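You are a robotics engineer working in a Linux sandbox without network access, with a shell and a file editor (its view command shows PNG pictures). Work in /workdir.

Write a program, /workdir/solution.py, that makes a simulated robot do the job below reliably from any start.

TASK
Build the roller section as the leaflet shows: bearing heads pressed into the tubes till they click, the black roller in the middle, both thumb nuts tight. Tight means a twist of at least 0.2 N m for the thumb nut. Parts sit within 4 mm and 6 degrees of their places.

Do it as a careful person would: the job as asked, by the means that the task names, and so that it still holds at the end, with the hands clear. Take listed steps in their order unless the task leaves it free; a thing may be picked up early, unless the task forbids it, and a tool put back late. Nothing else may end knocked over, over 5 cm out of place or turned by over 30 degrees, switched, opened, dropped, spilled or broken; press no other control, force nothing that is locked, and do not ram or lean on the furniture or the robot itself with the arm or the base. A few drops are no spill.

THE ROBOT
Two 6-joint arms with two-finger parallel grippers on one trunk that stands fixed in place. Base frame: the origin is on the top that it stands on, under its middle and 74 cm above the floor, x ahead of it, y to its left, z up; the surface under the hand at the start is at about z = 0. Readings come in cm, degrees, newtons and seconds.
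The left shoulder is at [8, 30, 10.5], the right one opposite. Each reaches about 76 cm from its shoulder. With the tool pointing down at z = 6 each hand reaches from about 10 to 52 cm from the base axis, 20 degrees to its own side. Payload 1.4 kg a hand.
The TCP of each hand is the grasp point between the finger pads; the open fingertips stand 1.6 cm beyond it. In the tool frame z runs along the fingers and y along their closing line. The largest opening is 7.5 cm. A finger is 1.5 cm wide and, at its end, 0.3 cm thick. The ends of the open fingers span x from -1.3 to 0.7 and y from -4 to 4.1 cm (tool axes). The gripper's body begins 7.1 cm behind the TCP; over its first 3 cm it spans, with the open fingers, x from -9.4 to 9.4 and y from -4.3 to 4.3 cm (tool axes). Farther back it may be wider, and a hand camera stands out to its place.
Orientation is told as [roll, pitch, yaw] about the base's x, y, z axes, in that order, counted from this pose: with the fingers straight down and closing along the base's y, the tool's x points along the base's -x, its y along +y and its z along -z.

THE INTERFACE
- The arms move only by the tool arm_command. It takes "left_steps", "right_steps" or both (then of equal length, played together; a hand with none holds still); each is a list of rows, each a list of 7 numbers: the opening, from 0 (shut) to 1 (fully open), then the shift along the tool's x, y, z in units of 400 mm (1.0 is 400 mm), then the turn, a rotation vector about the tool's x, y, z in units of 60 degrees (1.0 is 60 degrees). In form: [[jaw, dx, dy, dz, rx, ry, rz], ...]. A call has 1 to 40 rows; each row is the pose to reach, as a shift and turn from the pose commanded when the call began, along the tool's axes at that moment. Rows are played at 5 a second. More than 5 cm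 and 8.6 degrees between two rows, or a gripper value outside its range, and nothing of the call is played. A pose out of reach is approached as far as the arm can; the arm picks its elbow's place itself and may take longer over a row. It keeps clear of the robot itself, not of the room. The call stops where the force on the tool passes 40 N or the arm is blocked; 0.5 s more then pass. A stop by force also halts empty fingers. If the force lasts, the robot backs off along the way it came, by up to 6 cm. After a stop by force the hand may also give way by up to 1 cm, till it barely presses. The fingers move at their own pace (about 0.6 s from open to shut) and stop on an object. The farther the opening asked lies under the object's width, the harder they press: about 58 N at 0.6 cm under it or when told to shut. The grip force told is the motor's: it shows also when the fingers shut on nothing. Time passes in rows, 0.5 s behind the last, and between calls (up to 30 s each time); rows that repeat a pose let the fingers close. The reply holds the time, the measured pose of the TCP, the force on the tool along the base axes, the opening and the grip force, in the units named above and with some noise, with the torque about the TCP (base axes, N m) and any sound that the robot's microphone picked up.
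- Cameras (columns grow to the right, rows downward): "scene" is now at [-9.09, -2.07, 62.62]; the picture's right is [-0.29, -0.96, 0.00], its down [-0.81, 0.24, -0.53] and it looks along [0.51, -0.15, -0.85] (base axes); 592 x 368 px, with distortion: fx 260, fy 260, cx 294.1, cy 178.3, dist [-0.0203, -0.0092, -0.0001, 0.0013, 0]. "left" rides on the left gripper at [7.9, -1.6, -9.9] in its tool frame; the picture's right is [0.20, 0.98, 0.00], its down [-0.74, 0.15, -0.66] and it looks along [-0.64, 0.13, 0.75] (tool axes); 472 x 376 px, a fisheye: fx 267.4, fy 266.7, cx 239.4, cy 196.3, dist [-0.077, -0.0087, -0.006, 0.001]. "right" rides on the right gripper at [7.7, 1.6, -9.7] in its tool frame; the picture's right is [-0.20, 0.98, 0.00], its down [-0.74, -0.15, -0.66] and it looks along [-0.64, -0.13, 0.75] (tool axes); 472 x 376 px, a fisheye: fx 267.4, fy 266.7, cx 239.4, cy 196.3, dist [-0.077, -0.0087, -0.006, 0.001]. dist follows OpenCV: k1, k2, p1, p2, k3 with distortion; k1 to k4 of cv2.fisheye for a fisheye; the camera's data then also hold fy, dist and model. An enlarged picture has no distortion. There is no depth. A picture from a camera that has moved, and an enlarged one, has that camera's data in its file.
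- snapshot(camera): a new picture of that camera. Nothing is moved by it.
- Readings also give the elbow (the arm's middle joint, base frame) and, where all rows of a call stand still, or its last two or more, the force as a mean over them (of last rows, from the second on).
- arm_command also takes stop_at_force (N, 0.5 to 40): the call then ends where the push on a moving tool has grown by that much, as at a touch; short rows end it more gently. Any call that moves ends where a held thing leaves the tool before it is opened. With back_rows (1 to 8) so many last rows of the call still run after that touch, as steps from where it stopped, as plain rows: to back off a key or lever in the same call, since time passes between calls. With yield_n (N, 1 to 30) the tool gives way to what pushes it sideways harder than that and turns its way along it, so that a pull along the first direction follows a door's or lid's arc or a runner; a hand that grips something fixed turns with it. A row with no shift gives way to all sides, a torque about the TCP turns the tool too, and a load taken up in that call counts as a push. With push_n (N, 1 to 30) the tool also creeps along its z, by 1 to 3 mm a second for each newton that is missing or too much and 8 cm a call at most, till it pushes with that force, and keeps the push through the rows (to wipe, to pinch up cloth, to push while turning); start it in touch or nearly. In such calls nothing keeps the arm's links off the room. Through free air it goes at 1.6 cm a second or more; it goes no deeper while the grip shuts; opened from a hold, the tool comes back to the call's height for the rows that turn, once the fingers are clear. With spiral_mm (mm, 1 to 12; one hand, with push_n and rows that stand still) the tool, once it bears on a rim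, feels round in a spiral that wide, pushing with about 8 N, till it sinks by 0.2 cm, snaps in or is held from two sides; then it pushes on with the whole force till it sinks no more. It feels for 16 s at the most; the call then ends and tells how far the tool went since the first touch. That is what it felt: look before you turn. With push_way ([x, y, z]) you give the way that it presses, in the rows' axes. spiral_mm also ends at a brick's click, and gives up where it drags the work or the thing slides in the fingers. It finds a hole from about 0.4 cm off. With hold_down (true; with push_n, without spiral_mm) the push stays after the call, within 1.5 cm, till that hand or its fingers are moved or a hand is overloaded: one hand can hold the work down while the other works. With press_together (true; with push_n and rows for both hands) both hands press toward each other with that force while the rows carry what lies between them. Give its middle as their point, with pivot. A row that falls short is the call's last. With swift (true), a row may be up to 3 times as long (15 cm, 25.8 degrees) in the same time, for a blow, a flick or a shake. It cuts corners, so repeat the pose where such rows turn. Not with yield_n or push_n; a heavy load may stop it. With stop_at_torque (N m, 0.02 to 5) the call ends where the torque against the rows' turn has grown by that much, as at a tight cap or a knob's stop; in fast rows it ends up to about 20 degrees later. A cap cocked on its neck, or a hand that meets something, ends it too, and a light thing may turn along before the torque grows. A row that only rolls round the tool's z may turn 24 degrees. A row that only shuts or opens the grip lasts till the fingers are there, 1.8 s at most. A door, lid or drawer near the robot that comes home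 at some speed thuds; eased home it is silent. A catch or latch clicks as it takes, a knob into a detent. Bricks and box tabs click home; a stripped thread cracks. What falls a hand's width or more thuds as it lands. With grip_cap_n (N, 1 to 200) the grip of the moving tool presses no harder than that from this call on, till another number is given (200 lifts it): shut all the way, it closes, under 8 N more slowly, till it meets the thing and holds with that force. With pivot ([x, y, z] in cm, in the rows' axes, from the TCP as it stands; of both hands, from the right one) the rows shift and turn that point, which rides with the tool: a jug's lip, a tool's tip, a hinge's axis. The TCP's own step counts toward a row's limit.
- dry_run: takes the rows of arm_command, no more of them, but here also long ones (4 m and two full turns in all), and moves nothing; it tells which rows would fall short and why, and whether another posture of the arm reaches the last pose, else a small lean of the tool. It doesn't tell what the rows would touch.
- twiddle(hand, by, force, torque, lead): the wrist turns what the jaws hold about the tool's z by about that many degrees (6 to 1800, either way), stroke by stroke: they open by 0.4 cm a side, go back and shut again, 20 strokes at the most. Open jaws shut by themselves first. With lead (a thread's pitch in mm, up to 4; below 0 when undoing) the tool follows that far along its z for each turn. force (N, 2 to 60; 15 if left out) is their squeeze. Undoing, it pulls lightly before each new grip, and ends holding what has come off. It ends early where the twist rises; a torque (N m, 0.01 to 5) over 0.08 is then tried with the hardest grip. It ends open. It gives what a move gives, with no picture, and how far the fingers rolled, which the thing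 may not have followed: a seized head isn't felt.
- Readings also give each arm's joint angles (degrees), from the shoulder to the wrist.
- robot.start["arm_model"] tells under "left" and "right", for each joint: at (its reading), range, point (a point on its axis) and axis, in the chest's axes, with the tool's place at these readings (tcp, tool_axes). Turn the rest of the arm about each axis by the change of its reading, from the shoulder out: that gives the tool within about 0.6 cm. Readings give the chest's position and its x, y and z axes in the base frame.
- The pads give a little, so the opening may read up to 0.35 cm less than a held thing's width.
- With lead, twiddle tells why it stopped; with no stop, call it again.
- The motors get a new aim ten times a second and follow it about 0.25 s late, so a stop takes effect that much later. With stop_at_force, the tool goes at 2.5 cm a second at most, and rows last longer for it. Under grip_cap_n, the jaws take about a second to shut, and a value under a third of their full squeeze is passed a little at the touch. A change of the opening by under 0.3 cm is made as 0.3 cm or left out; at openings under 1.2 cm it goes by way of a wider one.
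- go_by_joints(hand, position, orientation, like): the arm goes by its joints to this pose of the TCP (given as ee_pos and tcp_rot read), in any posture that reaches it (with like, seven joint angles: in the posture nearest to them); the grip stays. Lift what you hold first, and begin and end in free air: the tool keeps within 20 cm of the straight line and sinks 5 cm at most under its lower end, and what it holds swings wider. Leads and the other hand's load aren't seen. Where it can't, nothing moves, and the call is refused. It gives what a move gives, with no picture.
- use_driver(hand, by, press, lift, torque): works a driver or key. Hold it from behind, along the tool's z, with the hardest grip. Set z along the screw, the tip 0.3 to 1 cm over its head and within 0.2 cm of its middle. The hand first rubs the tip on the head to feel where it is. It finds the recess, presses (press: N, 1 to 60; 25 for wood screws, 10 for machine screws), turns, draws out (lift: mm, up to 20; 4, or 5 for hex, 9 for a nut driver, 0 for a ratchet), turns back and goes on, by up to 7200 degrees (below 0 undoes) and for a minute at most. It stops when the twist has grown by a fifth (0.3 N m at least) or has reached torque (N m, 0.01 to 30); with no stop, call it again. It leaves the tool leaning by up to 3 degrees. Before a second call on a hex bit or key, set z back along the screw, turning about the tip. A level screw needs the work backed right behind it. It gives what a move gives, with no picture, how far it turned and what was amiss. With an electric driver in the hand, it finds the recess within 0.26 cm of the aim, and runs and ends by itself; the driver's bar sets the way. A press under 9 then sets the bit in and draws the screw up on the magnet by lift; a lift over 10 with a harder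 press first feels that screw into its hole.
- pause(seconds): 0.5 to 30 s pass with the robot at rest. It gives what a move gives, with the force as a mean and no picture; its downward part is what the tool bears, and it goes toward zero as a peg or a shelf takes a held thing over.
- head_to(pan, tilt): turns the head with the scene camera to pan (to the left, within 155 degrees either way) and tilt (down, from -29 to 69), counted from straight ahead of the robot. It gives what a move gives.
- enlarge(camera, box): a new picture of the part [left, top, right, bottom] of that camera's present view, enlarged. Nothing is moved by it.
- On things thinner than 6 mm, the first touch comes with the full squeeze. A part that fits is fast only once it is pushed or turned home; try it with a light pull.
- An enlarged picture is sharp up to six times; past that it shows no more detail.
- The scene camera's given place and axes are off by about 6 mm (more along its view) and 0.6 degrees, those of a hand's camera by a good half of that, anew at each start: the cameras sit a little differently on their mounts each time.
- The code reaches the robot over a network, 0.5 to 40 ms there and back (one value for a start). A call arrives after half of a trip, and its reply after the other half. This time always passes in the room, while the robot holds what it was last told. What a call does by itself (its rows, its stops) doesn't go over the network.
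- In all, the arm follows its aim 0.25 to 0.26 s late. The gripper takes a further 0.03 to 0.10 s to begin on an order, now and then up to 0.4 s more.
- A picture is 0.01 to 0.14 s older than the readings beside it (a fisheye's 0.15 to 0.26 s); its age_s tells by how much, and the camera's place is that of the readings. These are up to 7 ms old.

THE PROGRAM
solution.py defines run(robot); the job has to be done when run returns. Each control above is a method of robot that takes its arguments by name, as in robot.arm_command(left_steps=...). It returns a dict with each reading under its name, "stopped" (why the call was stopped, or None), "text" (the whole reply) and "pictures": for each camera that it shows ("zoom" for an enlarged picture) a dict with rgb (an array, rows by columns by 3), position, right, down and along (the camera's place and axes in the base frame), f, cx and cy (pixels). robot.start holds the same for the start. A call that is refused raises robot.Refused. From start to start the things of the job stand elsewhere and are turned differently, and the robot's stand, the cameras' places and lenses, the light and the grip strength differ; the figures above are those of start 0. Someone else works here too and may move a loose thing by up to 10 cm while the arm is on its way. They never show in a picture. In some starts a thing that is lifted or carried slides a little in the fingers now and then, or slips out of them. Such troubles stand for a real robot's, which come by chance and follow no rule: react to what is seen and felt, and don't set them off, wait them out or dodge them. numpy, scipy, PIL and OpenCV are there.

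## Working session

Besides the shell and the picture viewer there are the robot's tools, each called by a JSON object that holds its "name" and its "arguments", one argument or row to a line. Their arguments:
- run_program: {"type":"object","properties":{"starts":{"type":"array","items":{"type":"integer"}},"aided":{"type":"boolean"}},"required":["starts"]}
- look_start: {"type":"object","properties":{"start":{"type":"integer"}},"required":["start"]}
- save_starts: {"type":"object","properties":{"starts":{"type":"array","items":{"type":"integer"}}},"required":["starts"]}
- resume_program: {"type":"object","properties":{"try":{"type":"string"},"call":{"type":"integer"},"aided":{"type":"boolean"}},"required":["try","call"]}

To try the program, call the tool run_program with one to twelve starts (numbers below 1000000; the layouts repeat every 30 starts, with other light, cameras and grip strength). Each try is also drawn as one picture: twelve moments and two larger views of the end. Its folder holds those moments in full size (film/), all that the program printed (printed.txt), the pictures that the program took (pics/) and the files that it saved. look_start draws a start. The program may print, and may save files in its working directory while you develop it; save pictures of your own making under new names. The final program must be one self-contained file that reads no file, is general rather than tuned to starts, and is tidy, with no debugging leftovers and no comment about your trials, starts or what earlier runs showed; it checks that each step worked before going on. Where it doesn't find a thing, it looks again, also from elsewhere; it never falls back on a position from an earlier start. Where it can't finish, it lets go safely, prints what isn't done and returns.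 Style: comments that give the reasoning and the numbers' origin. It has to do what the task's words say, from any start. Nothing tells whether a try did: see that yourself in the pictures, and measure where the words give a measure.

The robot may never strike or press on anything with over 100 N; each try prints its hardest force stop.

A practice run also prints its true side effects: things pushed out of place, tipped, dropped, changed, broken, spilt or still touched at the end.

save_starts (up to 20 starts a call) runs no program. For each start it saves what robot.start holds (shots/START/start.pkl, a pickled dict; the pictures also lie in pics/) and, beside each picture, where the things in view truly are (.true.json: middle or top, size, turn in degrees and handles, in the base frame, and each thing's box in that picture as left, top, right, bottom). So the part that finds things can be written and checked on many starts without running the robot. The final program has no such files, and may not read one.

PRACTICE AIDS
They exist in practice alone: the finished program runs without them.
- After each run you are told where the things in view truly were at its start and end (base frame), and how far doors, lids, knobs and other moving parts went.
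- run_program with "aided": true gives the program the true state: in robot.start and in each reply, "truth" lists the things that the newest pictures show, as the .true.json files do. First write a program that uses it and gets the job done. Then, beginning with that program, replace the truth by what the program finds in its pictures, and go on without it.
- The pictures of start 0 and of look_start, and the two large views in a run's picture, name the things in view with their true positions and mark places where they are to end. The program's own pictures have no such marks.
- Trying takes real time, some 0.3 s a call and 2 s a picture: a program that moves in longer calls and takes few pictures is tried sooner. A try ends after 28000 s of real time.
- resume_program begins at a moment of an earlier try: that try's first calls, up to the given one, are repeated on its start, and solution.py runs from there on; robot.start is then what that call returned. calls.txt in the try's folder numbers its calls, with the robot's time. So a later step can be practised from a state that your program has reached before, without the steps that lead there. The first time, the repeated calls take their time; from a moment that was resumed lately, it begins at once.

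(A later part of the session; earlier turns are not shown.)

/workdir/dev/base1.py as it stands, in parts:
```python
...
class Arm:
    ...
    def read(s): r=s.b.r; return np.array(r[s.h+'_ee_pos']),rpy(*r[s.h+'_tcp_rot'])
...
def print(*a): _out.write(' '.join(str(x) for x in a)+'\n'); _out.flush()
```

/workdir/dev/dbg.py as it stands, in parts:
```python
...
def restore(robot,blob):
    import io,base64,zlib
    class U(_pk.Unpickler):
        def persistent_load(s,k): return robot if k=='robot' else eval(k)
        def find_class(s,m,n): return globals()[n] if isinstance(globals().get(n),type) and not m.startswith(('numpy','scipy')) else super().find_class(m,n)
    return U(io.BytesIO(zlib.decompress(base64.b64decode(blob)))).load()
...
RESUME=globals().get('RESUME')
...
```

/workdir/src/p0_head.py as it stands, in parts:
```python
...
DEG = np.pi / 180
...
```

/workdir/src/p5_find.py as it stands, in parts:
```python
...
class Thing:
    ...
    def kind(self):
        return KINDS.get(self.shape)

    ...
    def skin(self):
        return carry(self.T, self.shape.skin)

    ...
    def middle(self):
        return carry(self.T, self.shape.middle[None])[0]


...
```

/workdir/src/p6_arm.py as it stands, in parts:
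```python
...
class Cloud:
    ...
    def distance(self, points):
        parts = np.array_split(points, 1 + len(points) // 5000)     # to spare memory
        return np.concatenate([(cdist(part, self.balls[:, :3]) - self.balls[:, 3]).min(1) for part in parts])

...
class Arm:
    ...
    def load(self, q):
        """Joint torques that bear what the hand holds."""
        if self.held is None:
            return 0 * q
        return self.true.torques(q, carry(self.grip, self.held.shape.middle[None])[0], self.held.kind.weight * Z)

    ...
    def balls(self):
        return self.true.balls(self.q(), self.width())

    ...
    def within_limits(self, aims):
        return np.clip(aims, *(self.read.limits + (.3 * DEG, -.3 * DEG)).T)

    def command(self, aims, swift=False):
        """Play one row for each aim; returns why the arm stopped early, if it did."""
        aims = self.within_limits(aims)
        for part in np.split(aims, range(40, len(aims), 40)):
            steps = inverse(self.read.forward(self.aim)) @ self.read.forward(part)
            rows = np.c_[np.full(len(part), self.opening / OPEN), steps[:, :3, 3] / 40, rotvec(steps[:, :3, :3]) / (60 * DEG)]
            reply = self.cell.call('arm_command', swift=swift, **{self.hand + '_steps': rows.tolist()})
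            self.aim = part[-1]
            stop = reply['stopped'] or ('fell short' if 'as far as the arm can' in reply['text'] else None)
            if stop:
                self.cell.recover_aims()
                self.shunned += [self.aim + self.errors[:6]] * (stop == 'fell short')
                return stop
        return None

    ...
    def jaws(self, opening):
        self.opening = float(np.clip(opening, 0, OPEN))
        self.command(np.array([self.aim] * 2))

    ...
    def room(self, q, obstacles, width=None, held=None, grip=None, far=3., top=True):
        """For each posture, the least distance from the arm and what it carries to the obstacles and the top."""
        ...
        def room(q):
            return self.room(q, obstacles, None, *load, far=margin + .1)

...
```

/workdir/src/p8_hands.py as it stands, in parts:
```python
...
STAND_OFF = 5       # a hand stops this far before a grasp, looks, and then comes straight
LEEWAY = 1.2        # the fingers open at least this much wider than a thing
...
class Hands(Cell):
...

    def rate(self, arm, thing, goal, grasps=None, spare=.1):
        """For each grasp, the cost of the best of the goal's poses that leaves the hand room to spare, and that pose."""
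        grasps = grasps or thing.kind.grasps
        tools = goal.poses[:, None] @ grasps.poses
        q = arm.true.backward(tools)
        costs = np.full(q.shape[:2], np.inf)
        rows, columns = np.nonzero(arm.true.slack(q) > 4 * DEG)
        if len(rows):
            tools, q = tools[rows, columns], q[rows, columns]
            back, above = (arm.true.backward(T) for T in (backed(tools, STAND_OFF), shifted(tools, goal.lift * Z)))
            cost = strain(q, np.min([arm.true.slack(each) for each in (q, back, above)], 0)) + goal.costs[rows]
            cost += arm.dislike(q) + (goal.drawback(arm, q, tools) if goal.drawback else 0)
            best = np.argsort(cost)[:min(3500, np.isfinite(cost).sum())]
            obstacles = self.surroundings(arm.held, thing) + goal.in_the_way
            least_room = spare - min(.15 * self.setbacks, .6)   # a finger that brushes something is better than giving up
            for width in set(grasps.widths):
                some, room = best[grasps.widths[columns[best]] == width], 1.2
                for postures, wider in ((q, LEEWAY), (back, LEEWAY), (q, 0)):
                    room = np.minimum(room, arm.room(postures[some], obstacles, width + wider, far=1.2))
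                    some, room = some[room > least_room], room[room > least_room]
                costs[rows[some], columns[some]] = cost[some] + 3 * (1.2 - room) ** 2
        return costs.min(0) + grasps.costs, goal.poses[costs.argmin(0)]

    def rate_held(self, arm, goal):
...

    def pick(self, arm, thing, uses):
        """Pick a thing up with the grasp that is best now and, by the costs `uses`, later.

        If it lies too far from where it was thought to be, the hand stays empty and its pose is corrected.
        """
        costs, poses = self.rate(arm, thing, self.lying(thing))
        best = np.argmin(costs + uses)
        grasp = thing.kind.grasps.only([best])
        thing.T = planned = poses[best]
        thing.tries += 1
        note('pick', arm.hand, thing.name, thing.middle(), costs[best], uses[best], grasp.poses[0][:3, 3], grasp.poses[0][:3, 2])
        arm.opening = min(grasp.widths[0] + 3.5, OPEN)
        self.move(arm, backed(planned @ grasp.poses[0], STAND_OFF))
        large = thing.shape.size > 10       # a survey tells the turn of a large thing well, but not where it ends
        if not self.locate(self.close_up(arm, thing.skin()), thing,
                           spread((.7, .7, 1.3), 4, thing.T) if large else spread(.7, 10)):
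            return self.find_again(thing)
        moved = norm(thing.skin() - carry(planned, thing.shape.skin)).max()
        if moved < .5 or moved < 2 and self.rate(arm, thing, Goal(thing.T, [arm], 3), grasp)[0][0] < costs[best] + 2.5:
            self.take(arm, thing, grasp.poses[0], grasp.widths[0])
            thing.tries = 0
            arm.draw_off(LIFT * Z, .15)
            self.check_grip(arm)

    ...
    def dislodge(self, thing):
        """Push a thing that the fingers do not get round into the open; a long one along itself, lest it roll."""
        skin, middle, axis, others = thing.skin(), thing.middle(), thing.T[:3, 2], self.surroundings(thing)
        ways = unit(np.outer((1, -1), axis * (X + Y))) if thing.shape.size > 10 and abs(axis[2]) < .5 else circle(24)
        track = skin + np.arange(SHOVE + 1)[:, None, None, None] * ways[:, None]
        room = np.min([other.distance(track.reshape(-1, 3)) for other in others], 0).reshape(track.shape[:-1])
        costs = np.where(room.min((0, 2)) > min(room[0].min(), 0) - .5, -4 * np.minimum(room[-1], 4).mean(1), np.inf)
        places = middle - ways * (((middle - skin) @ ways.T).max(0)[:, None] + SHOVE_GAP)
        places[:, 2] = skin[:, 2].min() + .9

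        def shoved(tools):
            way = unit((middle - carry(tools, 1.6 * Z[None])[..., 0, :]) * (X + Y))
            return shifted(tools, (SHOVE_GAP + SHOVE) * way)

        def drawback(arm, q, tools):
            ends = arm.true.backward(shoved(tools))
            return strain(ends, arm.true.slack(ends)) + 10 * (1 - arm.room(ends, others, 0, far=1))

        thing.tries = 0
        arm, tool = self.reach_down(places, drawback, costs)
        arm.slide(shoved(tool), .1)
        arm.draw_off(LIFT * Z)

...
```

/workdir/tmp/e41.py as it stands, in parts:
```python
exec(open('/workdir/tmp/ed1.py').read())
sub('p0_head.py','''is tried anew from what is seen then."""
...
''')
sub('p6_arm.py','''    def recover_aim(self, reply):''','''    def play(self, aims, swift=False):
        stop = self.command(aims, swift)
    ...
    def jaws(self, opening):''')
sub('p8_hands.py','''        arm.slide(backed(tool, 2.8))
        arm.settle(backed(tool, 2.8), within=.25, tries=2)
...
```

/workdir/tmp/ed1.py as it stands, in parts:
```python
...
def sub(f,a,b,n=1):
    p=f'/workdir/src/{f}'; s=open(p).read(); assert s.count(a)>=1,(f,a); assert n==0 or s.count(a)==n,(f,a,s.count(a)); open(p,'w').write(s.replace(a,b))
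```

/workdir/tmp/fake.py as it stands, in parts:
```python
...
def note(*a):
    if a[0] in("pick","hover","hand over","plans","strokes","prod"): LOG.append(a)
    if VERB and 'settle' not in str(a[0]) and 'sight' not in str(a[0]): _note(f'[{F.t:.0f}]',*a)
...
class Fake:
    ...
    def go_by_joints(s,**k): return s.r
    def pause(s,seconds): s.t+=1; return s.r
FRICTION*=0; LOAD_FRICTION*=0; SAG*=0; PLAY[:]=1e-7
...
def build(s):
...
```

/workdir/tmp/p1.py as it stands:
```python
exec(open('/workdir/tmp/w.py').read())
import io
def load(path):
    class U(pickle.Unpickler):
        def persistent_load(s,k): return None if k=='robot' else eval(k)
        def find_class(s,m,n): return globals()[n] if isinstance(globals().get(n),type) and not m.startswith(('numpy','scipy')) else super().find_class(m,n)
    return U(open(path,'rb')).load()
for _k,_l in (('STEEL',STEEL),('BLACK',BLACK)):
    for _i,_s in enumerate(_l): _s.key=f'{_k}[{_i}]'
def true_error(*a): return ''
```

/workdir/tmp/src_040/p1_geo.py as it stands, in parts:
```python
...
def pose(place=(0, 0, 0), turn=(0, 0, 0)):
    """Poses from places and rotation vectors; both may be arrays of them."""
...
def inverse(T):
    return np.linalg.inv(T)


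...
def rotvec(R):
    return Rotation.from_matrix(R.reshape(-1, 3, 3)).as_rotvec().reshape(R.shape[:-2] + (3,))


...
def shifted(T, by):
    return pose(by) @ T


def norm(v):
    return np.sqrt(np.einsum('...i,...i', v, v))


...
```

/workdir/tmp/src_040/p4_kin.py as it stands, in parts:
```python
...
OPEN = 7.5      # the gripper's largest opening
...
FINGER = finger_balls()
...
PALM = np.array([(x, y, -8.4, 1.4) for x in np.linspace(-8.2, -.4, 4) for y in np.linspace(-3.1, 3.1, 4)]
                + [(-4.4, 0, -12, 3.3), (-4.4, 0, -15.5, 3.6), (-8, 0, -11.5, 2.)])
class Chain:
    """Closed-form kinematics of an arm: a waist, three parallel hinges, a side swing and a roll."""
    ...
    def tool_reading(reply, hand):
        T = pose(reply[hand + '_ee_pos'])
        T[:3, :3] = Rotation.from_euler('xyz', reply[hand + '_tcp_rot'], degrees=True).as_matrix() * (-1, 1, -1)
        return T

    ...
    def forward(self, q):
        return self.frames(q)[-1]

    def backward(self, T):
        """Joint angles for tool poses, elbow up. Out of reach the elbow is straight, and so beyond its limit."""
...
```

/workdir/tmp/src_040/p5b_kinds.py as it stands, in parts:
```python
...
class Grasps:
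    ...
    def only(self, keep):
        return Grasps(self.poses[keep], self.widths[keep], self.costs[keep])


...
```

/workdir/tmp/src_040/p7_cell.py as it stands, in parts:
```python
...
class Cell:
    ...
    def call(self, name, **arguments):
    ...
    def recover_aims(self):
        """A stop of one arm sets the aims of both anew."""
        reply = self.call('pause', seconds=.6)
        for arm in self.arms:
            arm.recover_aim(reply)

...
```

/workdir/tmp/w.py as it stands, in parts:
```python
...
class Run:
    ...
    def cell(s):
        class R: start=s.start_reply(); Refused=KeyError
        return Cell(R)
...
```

{"name": "resume_program", "arguments": {
  "try": "040_start173",
  "call": 568
}}

```text
start 173: the program ran to its end; ended at 1731 s after 416 calls; force stops 0; side effects: bed tube0 is still touched; picture: runs/043_start173/film.png
truly, at the start (base frame, cm): roller frame middle [27.2, -6.4, 4.4], turned -98.0 degrees; steel roller tube middle [35.8, 14.0, 3.7], turned 0.0 degrees; rubber roller tube middle [19.8, 14.0, 3.7], turned 0.0 degrees; steel roller tube middle [27.8, 14.0, 3.7], turned 0.0 degrees; side guide middle [28.0, -40.7, 2.4], turned -90.0 degrees; side guide middle [23.6, -48.1, 2.4], turned -70.0 degrees; bearing head middle [36.0, -25.7, 3.1], turned 90.0 degrees; bearing head middle [36.0, -33.5, 3.1], turned 90.0 degrees; bearing head middle [22.5, -24.0, 3.1], turned -78.0 degrees; bearing head middle [28.0, -33.5, 3.1], turned 90.0 degrees; bearing head middle [13.3, -23.0, 2.7], turned 67.0 degrees; thumb nut middle [27.3, 27.3, 2.1], turned -178.0 degrees; thumb nut middle [36.0, 23.6, 2.1], turned -57.0 degrees; bearing board middle [27.5, -35.5, 0.6], turned -90.0 degrees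; tube board middle [27.5, 19.5, 1.8], turned -90.0 degrees; blue t-shirt middle [47.2, 47.6, 4.6], its own corners (two of the hem, then the upper outer ends) [[37.3, 51.9, 0.2], [40.5, 50.0, 0.1], [37.5, 43.6, 3.1], [37.5, 45.1, 0.4]], the middle of its top edge [53.0, 45.4, 7.9], 13% lying open
truly, at the end (base frame, cm): roller frame middle [27.2, -6.4, 4.4], turned -98.0 degrees; steel roller tube middle [11.1, -2.9, 10.4], turned -100.0 degrees; rubber roller tube middle [27.2, -6.4, 4.1], turned -7.0 degrees; steel roller tube middle [34.6, -7.4, 4.1], turned -7.0 degrees; side guide middle [28.1, -40.7, 2.4], turned -90.0 degrees; side guide middle [23.6, -48.1, 2.4], turned -70.0 degrees; bearing head middle [33.7, -14.3, 4.1], turned 173.0 degrees; bearing head middle [35.5, -0.4, 4.1], turned -7.0 degrees; bearing head middle [26.3, -13.3, 4.1], turned -7.0 degrees; bearing head middle [28.2, 0.6, 4.1], turned -7.0 degrees; bearing head middle [11.1, -3.0, 17.4], turned -39.0 degrees; bearing head middle [11.1, -2.9, 3.3], turned -87.0 degrees; thumb nut middle [36.0, 23.6, 2.1], turned -57.0 degrees; tube board middle [27.4, 19.5, 1.8], turned -90.0 degrees; bearing board middle [27.6, -35.5, 0.6], turned -90.0 degrees; leaflet middle [53.1, -7.8, 13.3], turned -92.0 degrees
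the second steel roller: the left arm stopped: fell short
the second steel roller: the left arm stopped: fell short
the second steel roller: the fingers missed the bearing head
the second steel roller: the left arm stopped: fell short
the second steel roller: the fingers missed the bearing head
the second steel roller: the left arm stopped: stopped in row 36 (left hand): the arm was blocked (arm near the robot's body); the commanded pose is now the measured one
the second steel roller: the left arm stopped: fell short
the second steel roller: the left arm stopped: fell short
the second steel roller: the right arm stopped: fell short
the second steel roller: the left arm stopped: stopped in row 37 (left hand): the arm was blocked (arm near the robot's body); the commanded pose is now the measured one
the second steel roller: the left arm stopped: fell short
xt_step()
    ~~~~~~~~~~~~~~^^
  File "solution.py", line 2373, in next_step
    arm = {GUIDE: self.lay_guide, NUT: self.lay_nut}.get(shape, self.lay_roller)(shape, seat)
  File "solution.py", line 2212, in lay_roller
    self.press_head(roller)
    ~~~~~~~~~~~~~~~^^^^^^^^
  File "solution.py", line 2194, in press_head
    checkpoint(self, 'pressed')
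    ~~~~~~~~~~^^^^^^^^^^^^^^^^^
  File "solution.py", line 2443, in stop
    def stop(job,label=''): note('CHECKPOINT',label); raise KeyboardInterrupt
                                                      ^^^^^^^^^^^^^^^^^^^^^^^
KeyboardInterrupt
```

```bash
cd /workdir/runs/043_start173; grep "SETBACK\|CHECKPOINT\|pick \|hover\|  > \|took\|prod\|real\|hand over" out.txt | sed 's/out of reach, approached as far as the arm can: //; s/arm_command//' | cut -c1-190 | head -90
```

```text
[24|1020] pick left bearing head [ 12.79 -24.63   1.92] 3.77 5.75 [-0.5   0.    2.62] [ 0.5   0.   -0.87]
[28|1052]   >  left hand row 5 (row 5: the arm would meet the robot's body; short by 1.0 cm and 1.0 degrees)
[30|1054]   >  left hand row 1 (row 1: the arm would meet the robot's body; short by 1.0 cm and 1.0 degrees)
[32|1056]   >  left hand row 2 (row 2: the arm would meet the robot's body; short by 0.9 cm and 2.0 degrees)
[34|1058]   >  left hand row 1 (row 1: the arm would meet the robot's body; short by 3.7 cm and 1.0 degrees)
[36|1060]   took bearing head 0.00 1.00 [0.83 1.59 1.88]
[39|1063]   >  left hand row 1 (row 1: the arm would meet the robot's body; short by 0.4 cm and 1.0 degrees)
[40|1064] SETBACK the left arm stopped: fell short
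[46|1072]   >  left hand row 1 (row 1: the arm would meet the robot's body; short by 0.4 cm and 1.0 degrees)
[63|1085] pick left bearing head [ 12.89 -24.64   1.93] 5.12 5.75 [-0.77  0.    2.39] [ 0.77  0.   -0.64]
[67|1109]   >  left hand row 3 (row 3: the arm would meet the robot's body; short by 0.9 cm and 1.0 degrees)
[71|1114]   >  left hand row 9 (row 9: the arm would meet the robot's body; short by 0.3 cm and 0.0 degrees)
[73|1116]   >  left hand row 1 (row 1: the arm would meet the robot's body; short by 0.9 cm and 2.0 degrees)
[75|1119]   took bearing head 0.00 1.00 [ 0.04  0.56 -0.2 ]
[78|1122]   >  left hand row 1 (row 1: the arm would meet the robot's body; short by 0.3 cm and 1.0 degrees)
[79|1123] SETBACK the left arm stopped: fell short
[81|1125]   >  left hand row 1 (row 1: the arm would meet the robot's body; short by 0.5 cm and 1.0 degrees)
[84|1128]   >  left hand row 1 (row 1: the arm would meet the robot's body; short by 0.4 cm and 1.0 degrees)
[99|1138] pick left bearing head [ 12.79 -25.66   1.9 ] 20.73 6.32 [-0.5   0.    2.62] [ 0.5   0.   -0.87]
[103|1166]   >  left hand row 2 (row 2: the arm would meet the robot's body; short by 0.4 cm and 0.0 degrees)
[105|1168]   >  left hand row 1 (row 1: the arm would meet the robot's body; short by 2.9 cm and 3.0 degrees)
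[107|1170]   >  left hand row 1 (row 1: the arm would meet the robot's body; short by 0.3 cm and 1.0 degrees)
[109|1172]   took bearing head 0.00 1.00 [-1.01  2.09  3.99]
[112|1177] SETBACK the fingers missed the bearing head
[134|1198] pick left bearing head [ 12.91 -25.63   1.95] 9.57 6.70 [0.64 0.   2.52] [-0.64  0.   -0.77]
[141|1229]   >  left hand row 1 (row 1: the arm would meet the robot's body; short by 1.4 cm and 2.0 degrees)
[143|1231]   took bearing head 2.22 1.00 [ 0.1   0.04 -0.29]
[146|1234]   >  left hand row 2 (row 2: the arm would meet the robot's body; short by 0.9 cm and 1.0 degrees)
[147|1235] SETBACK the left arm stopped: fell short
[170|1259] pick left bearing head [ 12.79 -25.57   1.92] 19.56 6.70 [0.64 0.   2.52] [-0.64  0.   -0.77]
[176|1288]   >  left hand row 6 (row 6: the arm would meet the robot's body; short by 0.6 cm and 0.0 degrees)
[181|1294]   took bearing head 2.22 1.00 [ 0.24 -0.26 -0.21]
[184|1299] SETBACK the fingers missed the bearing head
[202|1314] pick left bearing head [ 13.01 -26.77   1.92] 23.97 12.35 [-1.13  0.    2.4 ] [ 0.87  0.   -0.5 ]
[203|1339]   >  left hand row 35 (row 35: the arm would meet the robot's body; short by 0.3 cm and 0.0 degrees) / stops so far: 1 / stopped in row 36 (left hand): the arm was blocked (arm ne
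[204|1340]   > pause stops so far: 1
[204|1340] SETBACK the left arm stopped: stopped in row 36 (left hand): the arm was blocked (arm near the robot's body); the commanded pose is now the measured one
[205|1341]   >  stops so far: 1
[206|1342]   >  stops so far: 1
[207|1343]   > go_by_joints stops so far: 1
[208|1351]   >  stops so far: 1
[220|1351] pick left bearing head [ 13.01 -26.77   1.92] 23.97 12.94 [-1.13  0.    2.4 ] [ 0.87  0.   -0.5 ]
[221|1373]   >  left hand row 36 (row 36: the arm would meet the robot's body; short by 0.9 cm and 0.0 degrees) / stops so far: 1
[222|1374]   > pause stops so far: 1
[222|1374] SETBACK the left arm stopped: fell short
[223|1375]   >  stops so far: 1
[224|1376]   >  stops so far: 1
[225|1377]   >  stops so far: 1
[226|1380]   >  stops so far: 1
[227|1381]   > go_by_joints stops so far: 1
[228|1389]   >  stops so far: 1
[240|1389] pick left bearing head [ 13.01 -26.77   1.92] 31.40 5.57 [-0.64  0.    2.52] [ 0.64  0.   -0.77]
[241|1413]   >  stops so far: 1
[242|1414]   > pause stops so far: 1
[244|1416]   >  left hand row 3 (row 3: the arm would meet the robot's body; short by 0.4 cm and 0.0 degrees) / stops so far: 1
[245|1417]   > pause stops so far: 1
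[246|1418]   >  left hand row 1 (row 1: the arm would meet the robot's body; short by 2.3 cm and 3.0 degrees) / stops so far: 1
[247|1419]   > pause stops so far: 1
[248|1420]   >  left hand row 2 (row 2: the arm would meet the robot's body; short by 0.9 cm and 1.0 degrees) / stops so far: 1
[249|1421]   > pause stops so far: 1
[250|1421]   >  left hand row 1 (row 1: the arm would meet the robot's body; short by 4.3 cm and 0.0 degrees) / stops so far: 1
[251|1422]   > pause stops so far: 1
[252|1424]   >  stops so far: 1
[252|1424]   took bearing head 0.00 1.00 [-0.08  2.78  2.28]
[253|1425]   >  stops so far: 1
[254|1426]   >  stops so far: 1
[255|1427]   >  left hand row 2 (row 2: the arm would meet the robot's body; short by 1.0 cm and 2.0 degrees) / stops so far: 1
[256|1428]   > pause stops so far: 1
[256|1428] SETBACK the left arm stopped: fell short
[257|1429]   >  stops so far: 1
[258|1430]   >  stops so far: 1
[259|1433]   >  stops so far: 1
[260|1434]   >  stops so far: 1
[261|1435]   >  stops so far: 1
[262|1436]   >  left hand row 1 (row 1: the arm would meet the robot's body; short by 0.4 cm and 1.0 degrees) / stops so far: 1
[263|1437]   > pause stops so far: 1
[264|1438]   > go_by_joints stops so far: 1
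[265|1440]   >  stops so far: 1
[266|1440]   > go_by_joints stops so far: 1
[267|1448]   >  stops so far: 1
[280|1462]   >  stops so far: 1
[281|1462]   > pause stops so far: 1
[282|1462] prod right 45.87 [ 13.79 -22.64   3.53] [-0.48  0.13 -0.87] [0.26 0.97 0.  ]
[283|1466]   >  right hand row 8 (row 8: the arm would meet the robot's body; short by 0.8 cm and 2.0 degrees) / stops so far: 1
[284|1468]   > pause stops so far: 1
[284|1468] SETBACK the right arm stopped: fell short
[285|1469]   >  stops so far: 1
[286|1470]   >  stops so far: 1
[287|1471]   >  stops so far: 1
[288|1473]   >  stops so far: 1
```

```bash
cd /workdir/runs/043_start173; grep -v "stops so far: 1$" out.txt | grep "SETBACK\|CHECKPOINT\|pick \|hover\|took\|prod\|real\|hand over" | cut -c1-190 | tail -22; cd /workdir; cat > tmp/v2.py <<'E'
import cv2,glob,numpy as np,re,sys
fs=sorted(glob.glob(f'/workdir/runs/043_start173/pics/*.png'),key=lambda f:int(f.split('/')[-1].split('_')[0]))
import json
out=[]
for f in fs:
    j=json.load(open(f[:-3]+'json'))
    if j['position'][2]<45: out.append(f)
print(len(out))
ims=[cv2.putText(cv2.resize(cv2.imread(f),(280,224)),f.split('/')[-1][:8],(3,14),0,.5,(0,0,255)) for f in out[:20]]
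ims+=[ims[0]*0]*(20-len(ims))
cv2.imwrite('/workdir/tmp/g.png',np.vstack([np.hstack(ims[i:i+5]) for i in range(0,20,5)]))
E
python tmp/v2.py
```

```text
[222|1374] SETBACK the left arm stopped: fell short
[240|1389] pick left bearing head [ 13.01 -26.77   1.92] 31.40 5.57 [-0.64  0.    2.52] [ 0.64  0.   -0.77]
[252|1424]   took bearing head 0.00 1.00 [-0.08  2.78  2.28]
[256|1428] SETBACK the left arm stopped: fell short
[282|1462] prod right 45.87 [ 13.79 -22.64   3.53] [-0.48  0.13 -0.87] [0.26 0.97 0.  ]
[284|1468] SETBACK the right arm stopped: fell short
[302|1478] pick left bearing head [ 13.01 -26.78   1.91] 32.52 12.79 [-1.13  0.    2.4 ] [ 0.87  0.   -0.5 ]
[305|1509] SETBACK the left arm stopped: stopped in row 37 (left hand): the arm was blocked (arm near the robot's body); the commanded pose is now the measured one
[321|1520] pick left bearing head [ 13.01 -26.78   1.91] 32.52 12.64 [-1.13  0.    2.4 ] [ 0.87  0.   -0.5 ]
[323|1546] SETBACK the left arm stopped: fell short
[341|1561] pick left bearing head [ 13.01 -26.78   1.91] 42.49 5.70 [-0.5   0.    2.62] [ 0.5   0.   -0.87]
[350|1595]   took bearing head 0.86 1.00 [-0.02 -0.01  0.27]
[353|1599] hover left bearing head 4.89 [10.   7.   1.4] [0. 0. 1.] [-0.26 -0.44 -0.86]
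[361|1617] pick right bearing head [10.08  6.88  1.94] 0.90 3.36 [-0.34  0.    2.69] [ 0.34  0.   -0.94]
[369|1638]   took bearing head 0.87 1.00 [-0.06 -0.07 -0.12]
[372|1642] pick left steel tube [36.71 12.75  3.91] 1.54 2.50 [0. 0. 0.] [-0.94  0.    0.34]
[382|1667]   took steel tube 4.92 5.00 [0.09 0.03 0.21]
[385|1671] hover left steel tube 1.64 [12.   -3.    8.95] [ 0. -0. -1.] [-0.25 -0.91 -0.33]
[394|1691] hover right bearing head 2.83 [12.02 -3.2  15.39] [-0.01  0.01  1.  ] [ 0.1   0.32 -0.94]
[416|1731] CHECKPOINT pressed
    def stop(job,label=''): note('CHECKPOINT',label); raise KeyboardInterrupt
[416|1731] real 904.98 cpu 215.79
18
```

View /workdir/tmp/g.png

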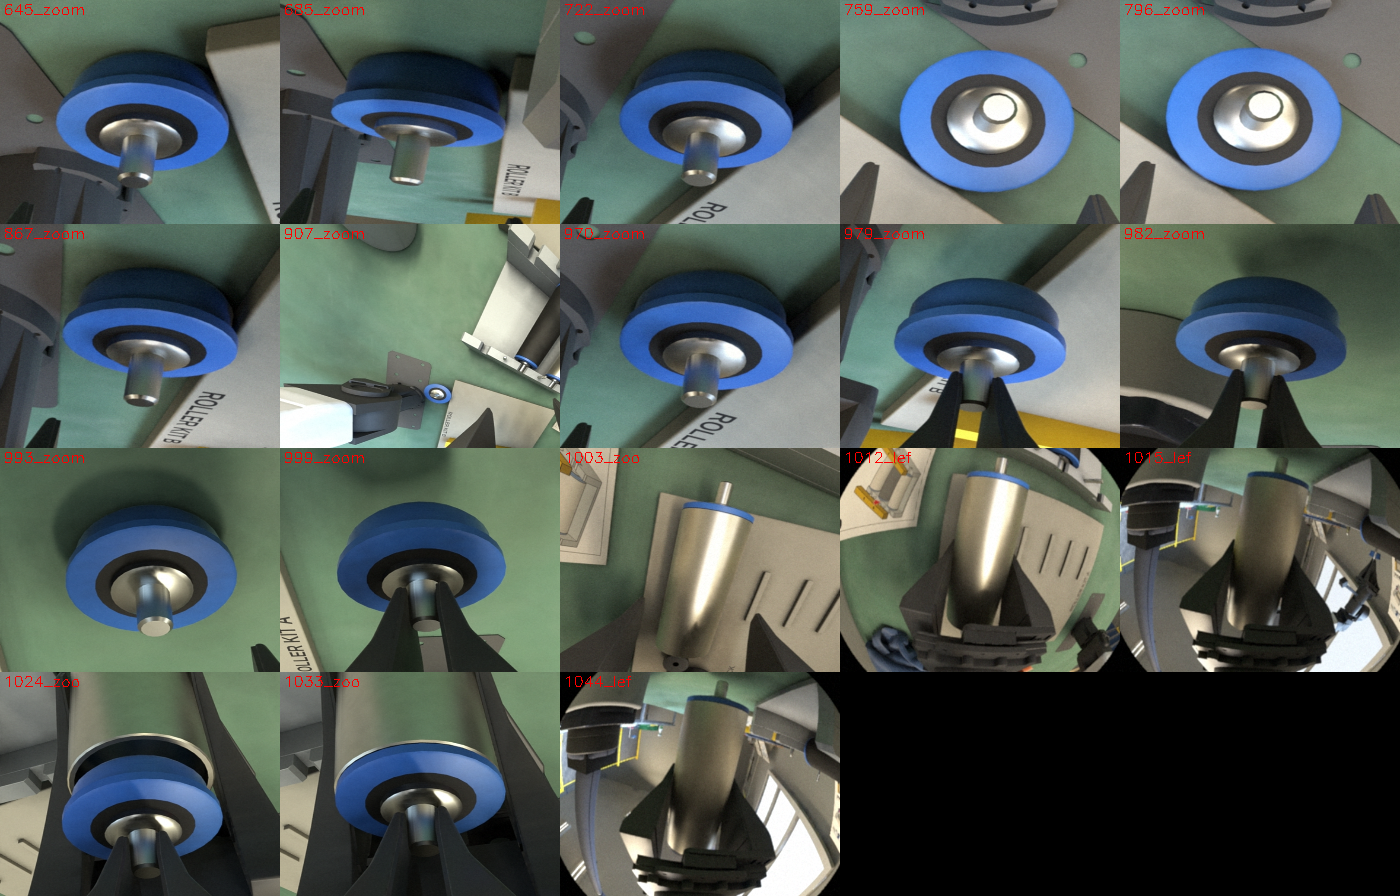

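```bash
cd /workdir; cat > tmp/t10.py <<'E'
exec(open('/workdir/tmp/p1.py').read())
c=load('/workdir/runs/040_start173/ck522.pkl'); nf=2*len(FINGER); npalm=len(PALM)
for name in ('040_start173','043_start173'):
  R=Run(name)
  for i,(n,k,r) in enumerate(R.log):
    if n!='arm_command' or not re.search("robot's body",r.get('text','')): continue
    a=c.left if 'left_steps' in k else c.right; r2=R.log[i+1][2]
    q=a.read.backward(Chain.tool_reading(r2,a.hand)); B=a.read.balls(q,r2[a.hand+'_grip_width']); ns=len(a.read.stalk)
    parts=np.split(np.arange(len(B)),np.cumsum([nf,npalm,ns,4,6]))[:5]
    m=norm(B[:,:2])-B[:,3]; P=B[:,:3]-c.right.read.foot[:3,3]; f=norm(P[:,:2])-B[:,3]
    j=f[:nf].argmin()
    print(i,a.hand[0],'w%.1f'%r2[a.hand+'_grip_width'],'tcp',a.read.forward(q)[:3,3].round(1),'mast',[f'{m[p].min():.1f}@{B[p][m[p].argmin(),2]:.0f}' for p in parts[1:]],'foot',P[j].round(1),[f'{f[p].min():.1f}@{B[p][f[p].argmin(),2]:.0f}' for p in parts[:3]], 'q',(q/DEG).round())
print(c.left.errors[:6]/DEG,c.left.errors[6:9],c.right.errors[:6]/DEG,c.right.errors[6:9])
E
OMP_NUM_THREADS=1 python tmp/t10.py | sed "s/'//g"
```

```text
535 l w2.2 tcp [ 13.1 -21.9   5.6] mast [18.5@21, 22.3@17, 15.4@29, 6.6@33] foot [ 3.1  5.8 15.4] [5.2@15, 5.5@17, 15.0@17] q [-81.  43. -27.  54. -19.  72.]
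594 l w2.2 tcp [ 13.2 -20.1   7. ] mast [16.1@20, 14.4@8, 11.6@26, 8.9@31] foot [ 5.2 10.4 17.7] [10.3@18, 11.2@19, 20.2@16] q [-76.  24.   8.  12. -23.  18.]
617 l w3.4 tcp [ 13.4 -21.8   8.1] mast [20.0@16, 19.2@13, 17.7@31, 8.0@33] foot [ 3.4  6.5 18.1] [5.9@18, 6.6@20, 15.8@20] q [-78.  47. -40.  61. -21.  37.]
644 l w2.2 tcp [ 13.3 -20.5   6.5] mast [16.3@20, 14.6@7, 11.8@26, 9.0@31] foot [ 5.3 10.1 17.1] [10.0@17, 11.0@18, 19.9@16] q [-76.  25.   9.  10. -23.  18.]
667 l w2.2 tcp [ 12.1 -21.3   8. ] mast [18.0@24, 11.8@13, 13.8@31, 6.1@34] foot [ 4.   5.  17.9] [5.1@18, 5.2@19, 14.6@20] q [-82.  39. -26.  47.  -6.   6.]
724 l w2.2 tcp [ 12.4 -20.2   7.8] mast [13.1@21, 10.5@8, 8.2@26, 6.7@29] foot [ 4.2 10.  18.4] [9.5@18, 10.3@20, 19.3@17] q [-81.  21.  14.   5.  -8.   4.]
748 l w3.4 tcp [ 13.3 -23.1   6. ] mast [22.6@13, 26.9@17, 24.5@25, 11.4@25] foot [7.2 4.7 5. ] [8.5@5, 13.1@13, 6.4@20] q [ -69.   58.  -46.   73.  -30. -102.]
28 l w3.4 tcp [ 13.4 -21.7   8.1] mast [19.9@16, 19.1@13, 17.6@32, 7.9@33] foot [ 3.3  6.5 18.1] [5.9@18, 6.5@20, 15.7@20] q [-78.  47. -41.  61. -21.  37.]
30 l w3.4 tcp [ 13.4 -22.    6.9] mast [20.2@15, 19.2@12, 18.0@30, 7.9@32] foot [ 3.3  6.1 16.9] [5.5@17, 6.2@18, 15.4@19] q [-78.  49. -41.  60. -21.  37.]
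32 l w3.4 tcp [ 13.4 -22.1   6.9] mast [20.2@15, 19.3@12, 18.0@30, 7.9@32] foot [ 3.3  6.1 16.9] [5.6@17, 6.2@18, 15.4@19] q [-78.  49. -41.  60. -21.  37.]
34 l w3.4 tcp [ 13.4 -22.1   6.9] mast [20.3@15, 19.3@12, 18.0@30, 7.9@32] foot [ 3.3  6.  16.9] [5.5@17, 6.1@18, 15.4@19] q [-78.  49. -41.  60. -21.  37.]
39 l w3.4 tcp [ 13.2 -22.2   6.7] mast [20.3@14, 19.2@12, 18.0@30, 7.9@32] foot [ 3.3  6.  16.8] [5.4@17, 6.1@18, 15.3@18] q [-78.  49. -40.  59. -21.  36.]
46 l w3.4 tcp [ 13.2 -22.2   6.6] mast [20.3@14, 19.2@12, 18.1@30, 7.9@32] foot [ 3.2  5.9 16.7] [5.4@17, 6.0@18, 15.2@18] q [-78.  49. -40.  60. -21.  36.]
67 l w2.2 tcp [ 13.3 -20.3   6.4] mast [16.3@20, 14.6@7, 11.8@26, 9.0@31] foot [ 5.3 10.1 17. ] [10.1@17, 11.0@18, 20.0@16] q [-76.  25.   8.  11. -23.  18.]
71 l w2.2 tcp [ 12.4 -23.    4.2] mast [17.4@18, 15.1@5, 12.4@24, 8.0@31] foot [ 4.5  7.4 14.9] [7.4@15, 8.2@16, 17.3@13] q [-78.  32.   4.   9. -22.  16.]
73 l w2.2 tcp [ 12.4 -23.    4.3] mast [17.4@18, 15.1@5, 12.4@24, 8.0@31] foot [ 4.5  7.4 14.9] [7.3@15, 8.2@16, 17.3@13] q [-78.  32.   4.   9. -22.  16.]
78 l w2.2 tcp [ 12.4 -22.9   4.1] mast [17.4@18, 14.9@5, 12.4@24, 8.0@31] foot [ 4.5  7.4 14.8] [7.4@15, 8.2@16, 17.3@13] q [-78.  32.   4.   9. -21.  16.]
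81 l w2.2 tcp [ 12.4 -22.9   4.1] mast [17.4@18, 14.9@5, 12.4@24, 8.0@31] foot [ 4.5  7.4 14.8] [7.3@15, 8.2@16, 17.3@13] q [-78.  32.   4.   9. -21.  16.]
84 l w2.2 tcp [ 12.4 -22.9   4.1] mast [17.4@18, 14.9@5, 12.4@23, 8.0@31] foot [ 4.5  7.4 14.7] [7.3@15, 8.2@16, 17.2@13] q [-78.  32.   3.   9. -21.  16.]
103 l w2.8 tcp [ 11.4 -22.6   8.8] mast [18.2@25, 10.7@14, 13.7@32, 4.9@34] foot [ 4.   3.2 18.8] [3.8@19, 3.7@20, 12.4@21] q [-84.  42. -33.  52.   3.  -9.]
105 l w2.8 tcp [ 11.4 -22.6   8.8] mast [18.2@24, 10.7@14, 13.7@32, 4.9@34] foot [ 4.   3.2 18.8] [3.8@19, 3.7@20, 12.4@21] q [-84.  42. -33.  51.   3.  -9.]
107 l w2.8 tcp [ 11.4 -22.6   8.8] mast [18.2@24, 10.7@14, 13.7@32, 4.9@34] foot [ 4.   3.2 18.7] [3.8@19, 3.7@20, 12.5@21] q [-84.  42. -33.  51.   3.  -9.]
141 l w3.4 tcp [ 12.8 -25.    4.6] mast [24.1@11, 28.5@18, 26.1@22, 11.8@22] foot [6.6 2.8 3.8] [7.0@4, 12.9@11, 7.6@18] q [ -68.   64.  -49.   69.  -41. -101.]
146 l w3.4 tcp [ 12.9 -25.3   4.5] mast [24.3@11, 28.7@18, 26.0@21, 11.7@22] foot [6.7 2.4 3.8] [7.0@4, 12.9@11, 7.6@18] q [ -68.   64.  -48.   68.  -41. -102.]
176 l w3.4 tcp [ 13.  -25.    5.1] mast [24.2@11, 28.7@19, 26.2@22, 11.8@22] foot [6.8 2.7 4.3] [7.1@4, 13.1@11, 7.8@19] q [ -68.   64.  -51.   71.  -41. -101.]
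203 l w4.5 tcp [ 16.5 -20.8   8.2] mast [15.9@20, 14.3@7, 11.1@25, 9.7@30] foot [8.1 7.7 8. ] [11.0@8, 13.0@20, 21.4@16] q [-74.  20.  18.  -6. -14.   6.]
221 l w4.5 tcp [ 13.2 -21.4   7.6] mast [13.3@19, 11.9@6, 8.4@23, 7.4@27] foot [4.8 7.1 7.4] [8.4@7, 11.3@19, 19.8@15] q [-79.  20.  22. -12. -11.   4.]
244 l w2.2 tcp [ 12.6 -22.9   7.8] mast [17.3@23, 12.5@11, 12.2@29, 6.3@34] foot [ 4.5  5.2 18.2] [5.6@18, 5.9@20, 15.1@18] q [-81.  33. -12.  29.  -6.   5.]
246 l w2.2 tcp [ 12.6 -22.9   7.1] mast [17.5@22, 12.5@10, 12.5@29, 6.3@33] foot [ 4.5  5.1 17.5] [5.4@17, 5.7@19, 15.0@18] q [-81.  34. -12.  29.  -7.   5.]
248 l w2.2 tcp [ 12.6 -22.9   7.1] mast [17.5@22, 12.5@10, 12.4@29, 6.3@33] foot [ 4.5  5.1 17.5] [5.4@17, 5.7@19, 15.0@18] q [-81.  34. -12.  29.  -7.   5.]
250 l w2.2 tcp [ 12.6 -23.    7.1] mast [17.5@22, 12.5@10, 12.4@29, 6.3@33] foot [ 4.5  5.  17.5] [5.4@17, 5.7@19, 15.0@18] q [-81.  34. -12.  29.  -7.   5.]
255 l w2.2 tcp [ 12.4 -22.8   6.7] mast [17.5@22, 12.4@10, 12.5@28, 6.3@33] foot [ 4.4  5.1 17.1] [5.4@17, 5.7@19, 15.0@17] q [-81.  35. -12.  30.  -7.   5.]
262 l w2.2 tcp [ 12.3 -22.7   6.6] mast [17.4@22, 12.3@10, 12.5@28, 6.2@33] foot [ 4.3  5.1 17.1] [5.3@17, 5.6@18, 14.9@17] q [-81.  35. -12.  30.  -7.   5.]
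283 r w0.0 tcp [ 13.2 -21.8   7.4] mast [26.0@15, 21.2@21, 32.6@23, 25.7@37] foot [ 9.1  6.3 11.4] [10.1@11, 9.3@14, 9.3@21] q [12. -9. 45. 77. 16. 26.]
304 l w4.5 tcp [ 15.4 -20.6   7.7] mast [15.0@20, 13.4@6, 10.3@24, 9.1@30] foot [7.  7.8 7.5] [10.4@7, 12.6@19, 21.1@15] q [-76.  20.  20.  -8. -13.   5.]
322 l w4.5 tcp [ 13.1 -21.2   7.5] mast [13.2@19, 11.8@6, 8.4@23, 7.4@27] foot [4.7 7.3 7.3] [8.5@7, 11.4@19, 19.9@15] q [-79.  20.  22. -12. -11.   4.]
[-0.18  0.74  0.5  -1.91  0.19  0.51] [ 0.57 -0.05  0.13] [ 0.39 -0.02 -0.05  3.95 -2.15 -0.39] [ 2.54  0.12 -0.16]
```

```bash
cd /workdir; cat > tmp/e42.py <<'E'
exec(open('/workdir/tmp/ed1.py').read())
sub('p6_arm.py','''    def command(self, aims, swift=False):''','''    def rows(self, aims):
        steps = inverse(self.read.forward(self.aim)) @ self.read.forward(aims)
        rows = np.c_[np.full(len(aims), self.opening / OPEN), steps[:, :3, 3] / 40, rotvec(steps[:, :3, :3]) / (60 * DEG)]
        return {self.hand + '_steps': rows.tolist()}

    def is_let(self, tools, opening):
        """Whether the robot's guard would let the hand go through some poses; it goes by the present opening."""
        if abs(opening - self.opening) > .5:
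            self.jaws(opening)
        q = self.true.backward(tools)
        aims = self.aims(np.vstack([np.linspace(self.q(), q[0], 6), q[1:]]), 0 * Z)[0]
        return "robot's body" not in self.cell.call('dry_run', **self.rows(self.within_limits(aims[1:])))['text']

    def command(self, aims, swift=False):''')
sub('p6_arm.py','''            steps = inverse(self.read.forward(self.aim)) @ self.read.forward(part)
            rows = np.c_[np.full(len(part), self.opening / OPEN), steps[:, :3, 3] / 40, rotvec(steps[:, :3, :3]) / (60 * DEG)]
            reply = self.cell.call('arm_command', swift=swift, **{self.hand + '_steps': rows.tolist()})
''','''            reply = self.cell.call('arm_command', swift=swift, **self.rows(part))
''')
sub('p8_hands.py','''    def rate(self, arm, thing, goal, grasps=None, spare=.1):
        """For each grasp, the cost of the best of the goal's poses that leaves the hand room to spare, and that pose."""
        grasps = grasps or thing.kind.grasps
''','''    def ratings(self, arm, thing, goal, grasps, spare=.1):
        """The cost of each of the goal's poses with each grasp; infinite unless the hand has room to spare."""
''')
sub('p8_hands.py','''        return costs.min(0) + grasps.costs, goal.poses[costs.argmin(0)]
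''','''        return costs + grasps.costs

    def rate(self, arm, thing, goal, grasps=None, spare=.1):
        """For each grasp, the cost of the best of the goal's poses, and that pose."""
        costs = self.ratings(arm, thing, goal, grasps or thing.kind.grasps, spare)
        return costs.min(0), goal.poses[costs.argmin(0)]
''')
s=open('/workdir/src/p8_hands.py').read()
a=s.index('    def pick(self, arm'); b=s.index('        thing.tries += 1')
s=s[:a]+'''    def choose_grasp(self, arm, thing, uses):
        """The grasp that is best now and, by the costs `uses`, later; with the thing's turn for it and its cost now."""
        lying, grasps = self.lying(thing), thing.kind.grasps
        costs = self.ratings(arm, thing, lying, grasps)
        order = np.argsort(costs + uses, None)[:np.clip(np.isfinite(costs + uses).sum(), 1, 120)]
        choices = [(grasps.only([j]), lying.poses[i], costs[i, j]) for i, j in zip(*np.unravel_index(order, costs.shape))]
        # Near the robot's body its guard bars many a grasp that would fit, so there it is asked first.
        if min(fixture.distance(thing.skin()).min() for fixture in self.fixtures) < 10:
            for grasp, T, cost in choices:
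                way_in = shifted(T @ grasp.poses @ pose(np.outer((-STAND_OFF, -STAND_OFF, 0), Z)), np.outer((8, 0, 0), Z))
                if arm.is_let(way_in, min(grasp.widths[0] + 2 * LEEWAY, OPEN)):
                    return grasp, T, cost
        return choices[0]

    def pick(self, arm, thing, uses):
        """Pick a thing up. If it lies too far from where it was thought to be, only its pose is corrected."""
        grasp, planned, cost = self.choose_grasp(arm, thing, uses)
        thing.T = planned
'''+s[b:]
s=s.replace("thing.middle(), costs[best], uses[best], grasp.poses","thing.middle(), cost, grasp.poses").replace("grasp)[0][0] < costs[best] + 2.5","grasp)[0][0] < cost + 2.5")
open('/workdir/src/p8_hands.py','w').write(s)
sub('p8_hands.py','''        costs = np.where(room.min((0, 2)) > min(room[0].min(), 0) - .5, -4 * np.minimum(room[-1], 4).mean(1), np.inf)
''','''        gains = np.diff(np.minimum(room[[0, -1]], 4).mean(-1), axis=0)[0]
        costs = np.where((gains > 0) & (room.min((0, 2)) > min(room[0].min(), 0) - .5), -4 * gains, np.inf)
''')
E
python tmp/e42.py; sed -i 's/^    def pause(s,seconds)/    def dry_run(s,**k): return dict(text="")\n&/' tmp/fake.py; sed -n 70,100p tmp/fake.py; cat > dev/x16.py <<'E'
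def run(robot):
    c=restore(robot,RESUME); c.__class__=Job; c.robot=robot; c.heard=''
    for t in c.things+c.decoys: t.tries=0
    for a in c.arms: a.held=None; a.opening=7.5
    c.call('pause',seconds=.5)
    c.recover_aims(); c.setbacks=1
    def stop(arm,goal): note('DONE'); raise KeyboardInterrupt
    c.hover=stop; w=c.withdraw
    def withdraw():
        if c.setbacks>3: raise KeyboardInterrupt
        w()
    c.withdraw=withdraw
    c.build()
E
(OMP_NUM_THREADS=1 timeout 200 python tmp/fake.py 23 14 | tail -8); ./mk.sh dev/x16.py runs/040_start173/ck522.pkl
```

```text
    inv=pickle.load(open('/workdir/tmp/inv0.pkl','rb')); c.clutter=[Cloud(b+np.r_[o,0]) for b in inv['clutter']]
    g=np.array([(x,y,0,9.) for x in range(8,50,2) for y in range(-40,40,2)]); c.bare=g
    for a in c.arms: F.put(a,np.array([105*a.side,15,-5,62,0,0])*DEG); a.aim=np.array([105*a.side,15,-5,62,0,0])*DEG
    c.call('pause',seconds=1); return c
def brief():
    o=[]
    for a in LOG:
        if a[0]=='prod': o.append(f'P{a[1][0].upper()}{a[2]:.1f}'); continue
        if a[0]=='strokes': o.append(f'@{a[1][0].upper()}{a[2]:.0f}/{a[3]:.0f}'); continue
        o.append('|' if a[0]=='plans' else f"{dict(pick='^',hover='v').get(a[0],'>>')}{a[1][0].upper()}{a[2].split()[-1][0]}{a[4] if a[0]=='pick' else a[3]:.0f}")
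    LOG.clear(); return ' '.join(o)
for s in map(int,sys.argv[1:]):
    c=build(s); t=time.time()
    try:
        while c.done<7:
            c.next_step(); LOG.append(('plans',))
            for a in c.arms: a.park()
        e='ok'
    except Setback as x: e='SETBACK '+str(x)
    except Exception: e=traceback.format_exc()[-900:]
    print(s,e,f'sim {F.t:.0f} cpu {time.time()-t:.0f} mem {__import__("resource").getrusage(0).ru_maxrss>>10}',brief(),flush=True)
23 SETBACK no bearing head is in sight sim 523 cpu 42 mem 159 | ^Rh1 ^Lt2 vLt2 vRh4 | vLt5 ^Rh1 ^Lt3 vLt1 vRh3 vLt4 ^Lt2 vLt1 | | ^Rh1 ^Lt5 vLt2 vRh4 | vLt5 ^Rh1 ^Lt3 vLt1 vRh3 vLt3 ^Lt1 vLt0 | | ^Lh2 vLh4 ^Rh1 ^Lt2 vLt3 vRh3
14 ok sim 873 cpu 57 mem 159 | ^Rh1 ^Lt4 vLt3 vRh3 | vLt9 ^Rh1 ^Lt3 vLt2 vRh3 vLt4 ^Rt1 vRt1 | | ^Rh1 ^Lt1 vLt2 vRh1 | vLt3 ^Rh1 ^Lt3 vLt0 vRh3 vLt4 ^Rt1 vRt1 | | ^Rh1 ^Lt2 vLt2 vRh1 | vLt3 ^Rh1 ^Lt3 vLt0 vRh3 vLt4 | PR2.0 PR1.2 PR1.6 ^Rg2 vRg1 | PR1.3 PR1.3 PR1.4 ^Rg2 vRg1 | ^Ln2 vLn2 ^Ld20 @R252/0 @R252/0 | ^Ln4 vLn3 ^Ld30 @R244/0 @R244/0 |
2549 solution.py
```

{"name": "resume_program", "arguments": {
  "try": "040_start173",
  "call": 568
}}

```text
start 173: the program ran to its end; ended at 1171 s after 114 calls; force stops 0; side effects: bed head20 is still touched; picture: runs/044_start173/film.png
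truly, at the start (base frame, cm): roller frame middle [27.2, -6.4, 4.4], turned -98.0 degrees; steel roller tube middle [35.8, 14.0, 3.7], turned 0.0 degrees; rubber roller tube middle [19.8, 14.0, 3.7], turned 0.0 degrees; steel roller tube middle [27.8, 14.0, 3.7], turned 0.0 degrees; side guide middle [28.0, -40.7, 2.4], turned -90.0 degrees; side guide middle [23.6, -48.1, 2.4], turned -70.0 degrees; bearing head middle [36.0, -25.7, 3.1], turned 90.0 degrees; bearing head middle [36.0, -33.5, 3.1], turned 90.0 degrees; bearing head middle [22.5, -24.0, 3.1], turned -78.0 degrees; bearing head middle [28.0, -33.5, 3.1], turned 90.0 degrees; bearing head middle [13.3, -23.0, 2.7], turned 67.0 degrees; thumb nut middle [27.3, 27.3, 2.1], turned -178.0 degrees; thumb nut middle [36.0, 23.6, 2.1], turned -57.0 degrees; bearing board middle [27.5, -35.5, 0.6], turned -90.0 degrees; tube board middle [27.5, 19.5, 1.8], turned -90.0 degrees; blue t-shirt middle [47.2, 47.6, 4.6], its own corners (two of the hem, then the upper outer ends) [[37.3, 51.9, 0.2], [40.5, 50.0, 0.1], [37.5, 43.6, 3.1], [37.5, 45.1, 0.4]], the middle of its top edge [53.0, 45.4, 7.9], 13% lying open
truly, at the end (base frame, cm): roller frame middle [27.2, -6.4, 4.4], turned -98.0 degrees; steel roller tube middle [35.9, 14.0, 3.7], turned -180.0 degrees; rubber roller tube middle [27.2, -6.4, 4.1], turned -7.0 degrees; steel roller tube middle [34.6, -7.4, 4.1], turned -7.0 degrees; side guide middle [28.0, -40.7, 2.4], turned -90.0 degrees; side guide middle [23.6, -48.1, 2.4], turned -70.0 degrees; bearing head middle [33.7, -14.3, 4.1], turned 173.0 degrees; bearing head middle [35.5, -0.4, 4.1], turned -7.0 degrees; bearing head middle [26.3, -13.3, 4.1], turned -7.0 degrees; bearing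 head middle [28.2, 0.6, 4.1], turned -7.0 degrees; bearing head middle [12.5, -24.6, 5.7], turned 55.0 degrees; bearing head middle [35.9, 6.9, 3.7], turned -180.0 degrees; thumb nut middle [27.2, 27.3, 2.1], turned -178.0 degrees; thumb nut middle [36.0, 23.6, 2.1], turned -57.0 degrees; bearing board middle [27.5, -35.5, 0.6], turned -90.0 degrees; orange wiper middle [25.2, 45.7, 1.9], its own corners [[15.3, 43.6, 2.6], [16.5, 51.3, 0.1], [35.1, 55.6, 0.1], [22.3, 41.2, 1.0]], 28% lying open
the second steel roller: the left arm stopped: fell short
the second steel roller: the left arm stopped: fell short
~~~~~~~~^^^^^^^^^^^^^
  File "solution.py", line 2023, in fetch
    self.regrasp(holder, uses)
    ~~~~~~~~~~~~^^^^^^^^^^^^^^
  File "solution.py", line 2003, in regrasp
    return self.put_down(holder, rest)
           ~~~~~~~~~~~~~^^^^^^^^^^^^^^
  File "solution.py", line 1901, in put_down
    self.lower(arm, goal)
    ~~~~~~~~~~^^^^^^^^^^^
  File "solution.py", line 1893, in lower
    T = self.hover(arm, goal)
  File "solution.py", line 2463, in stop
    def stop(arm,goal): note('DONE'); raise KeyboardInterrupt
                                      ^^^^^^^^^^^^^^^^^^^^^^^
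KeyboardInterrupt
```

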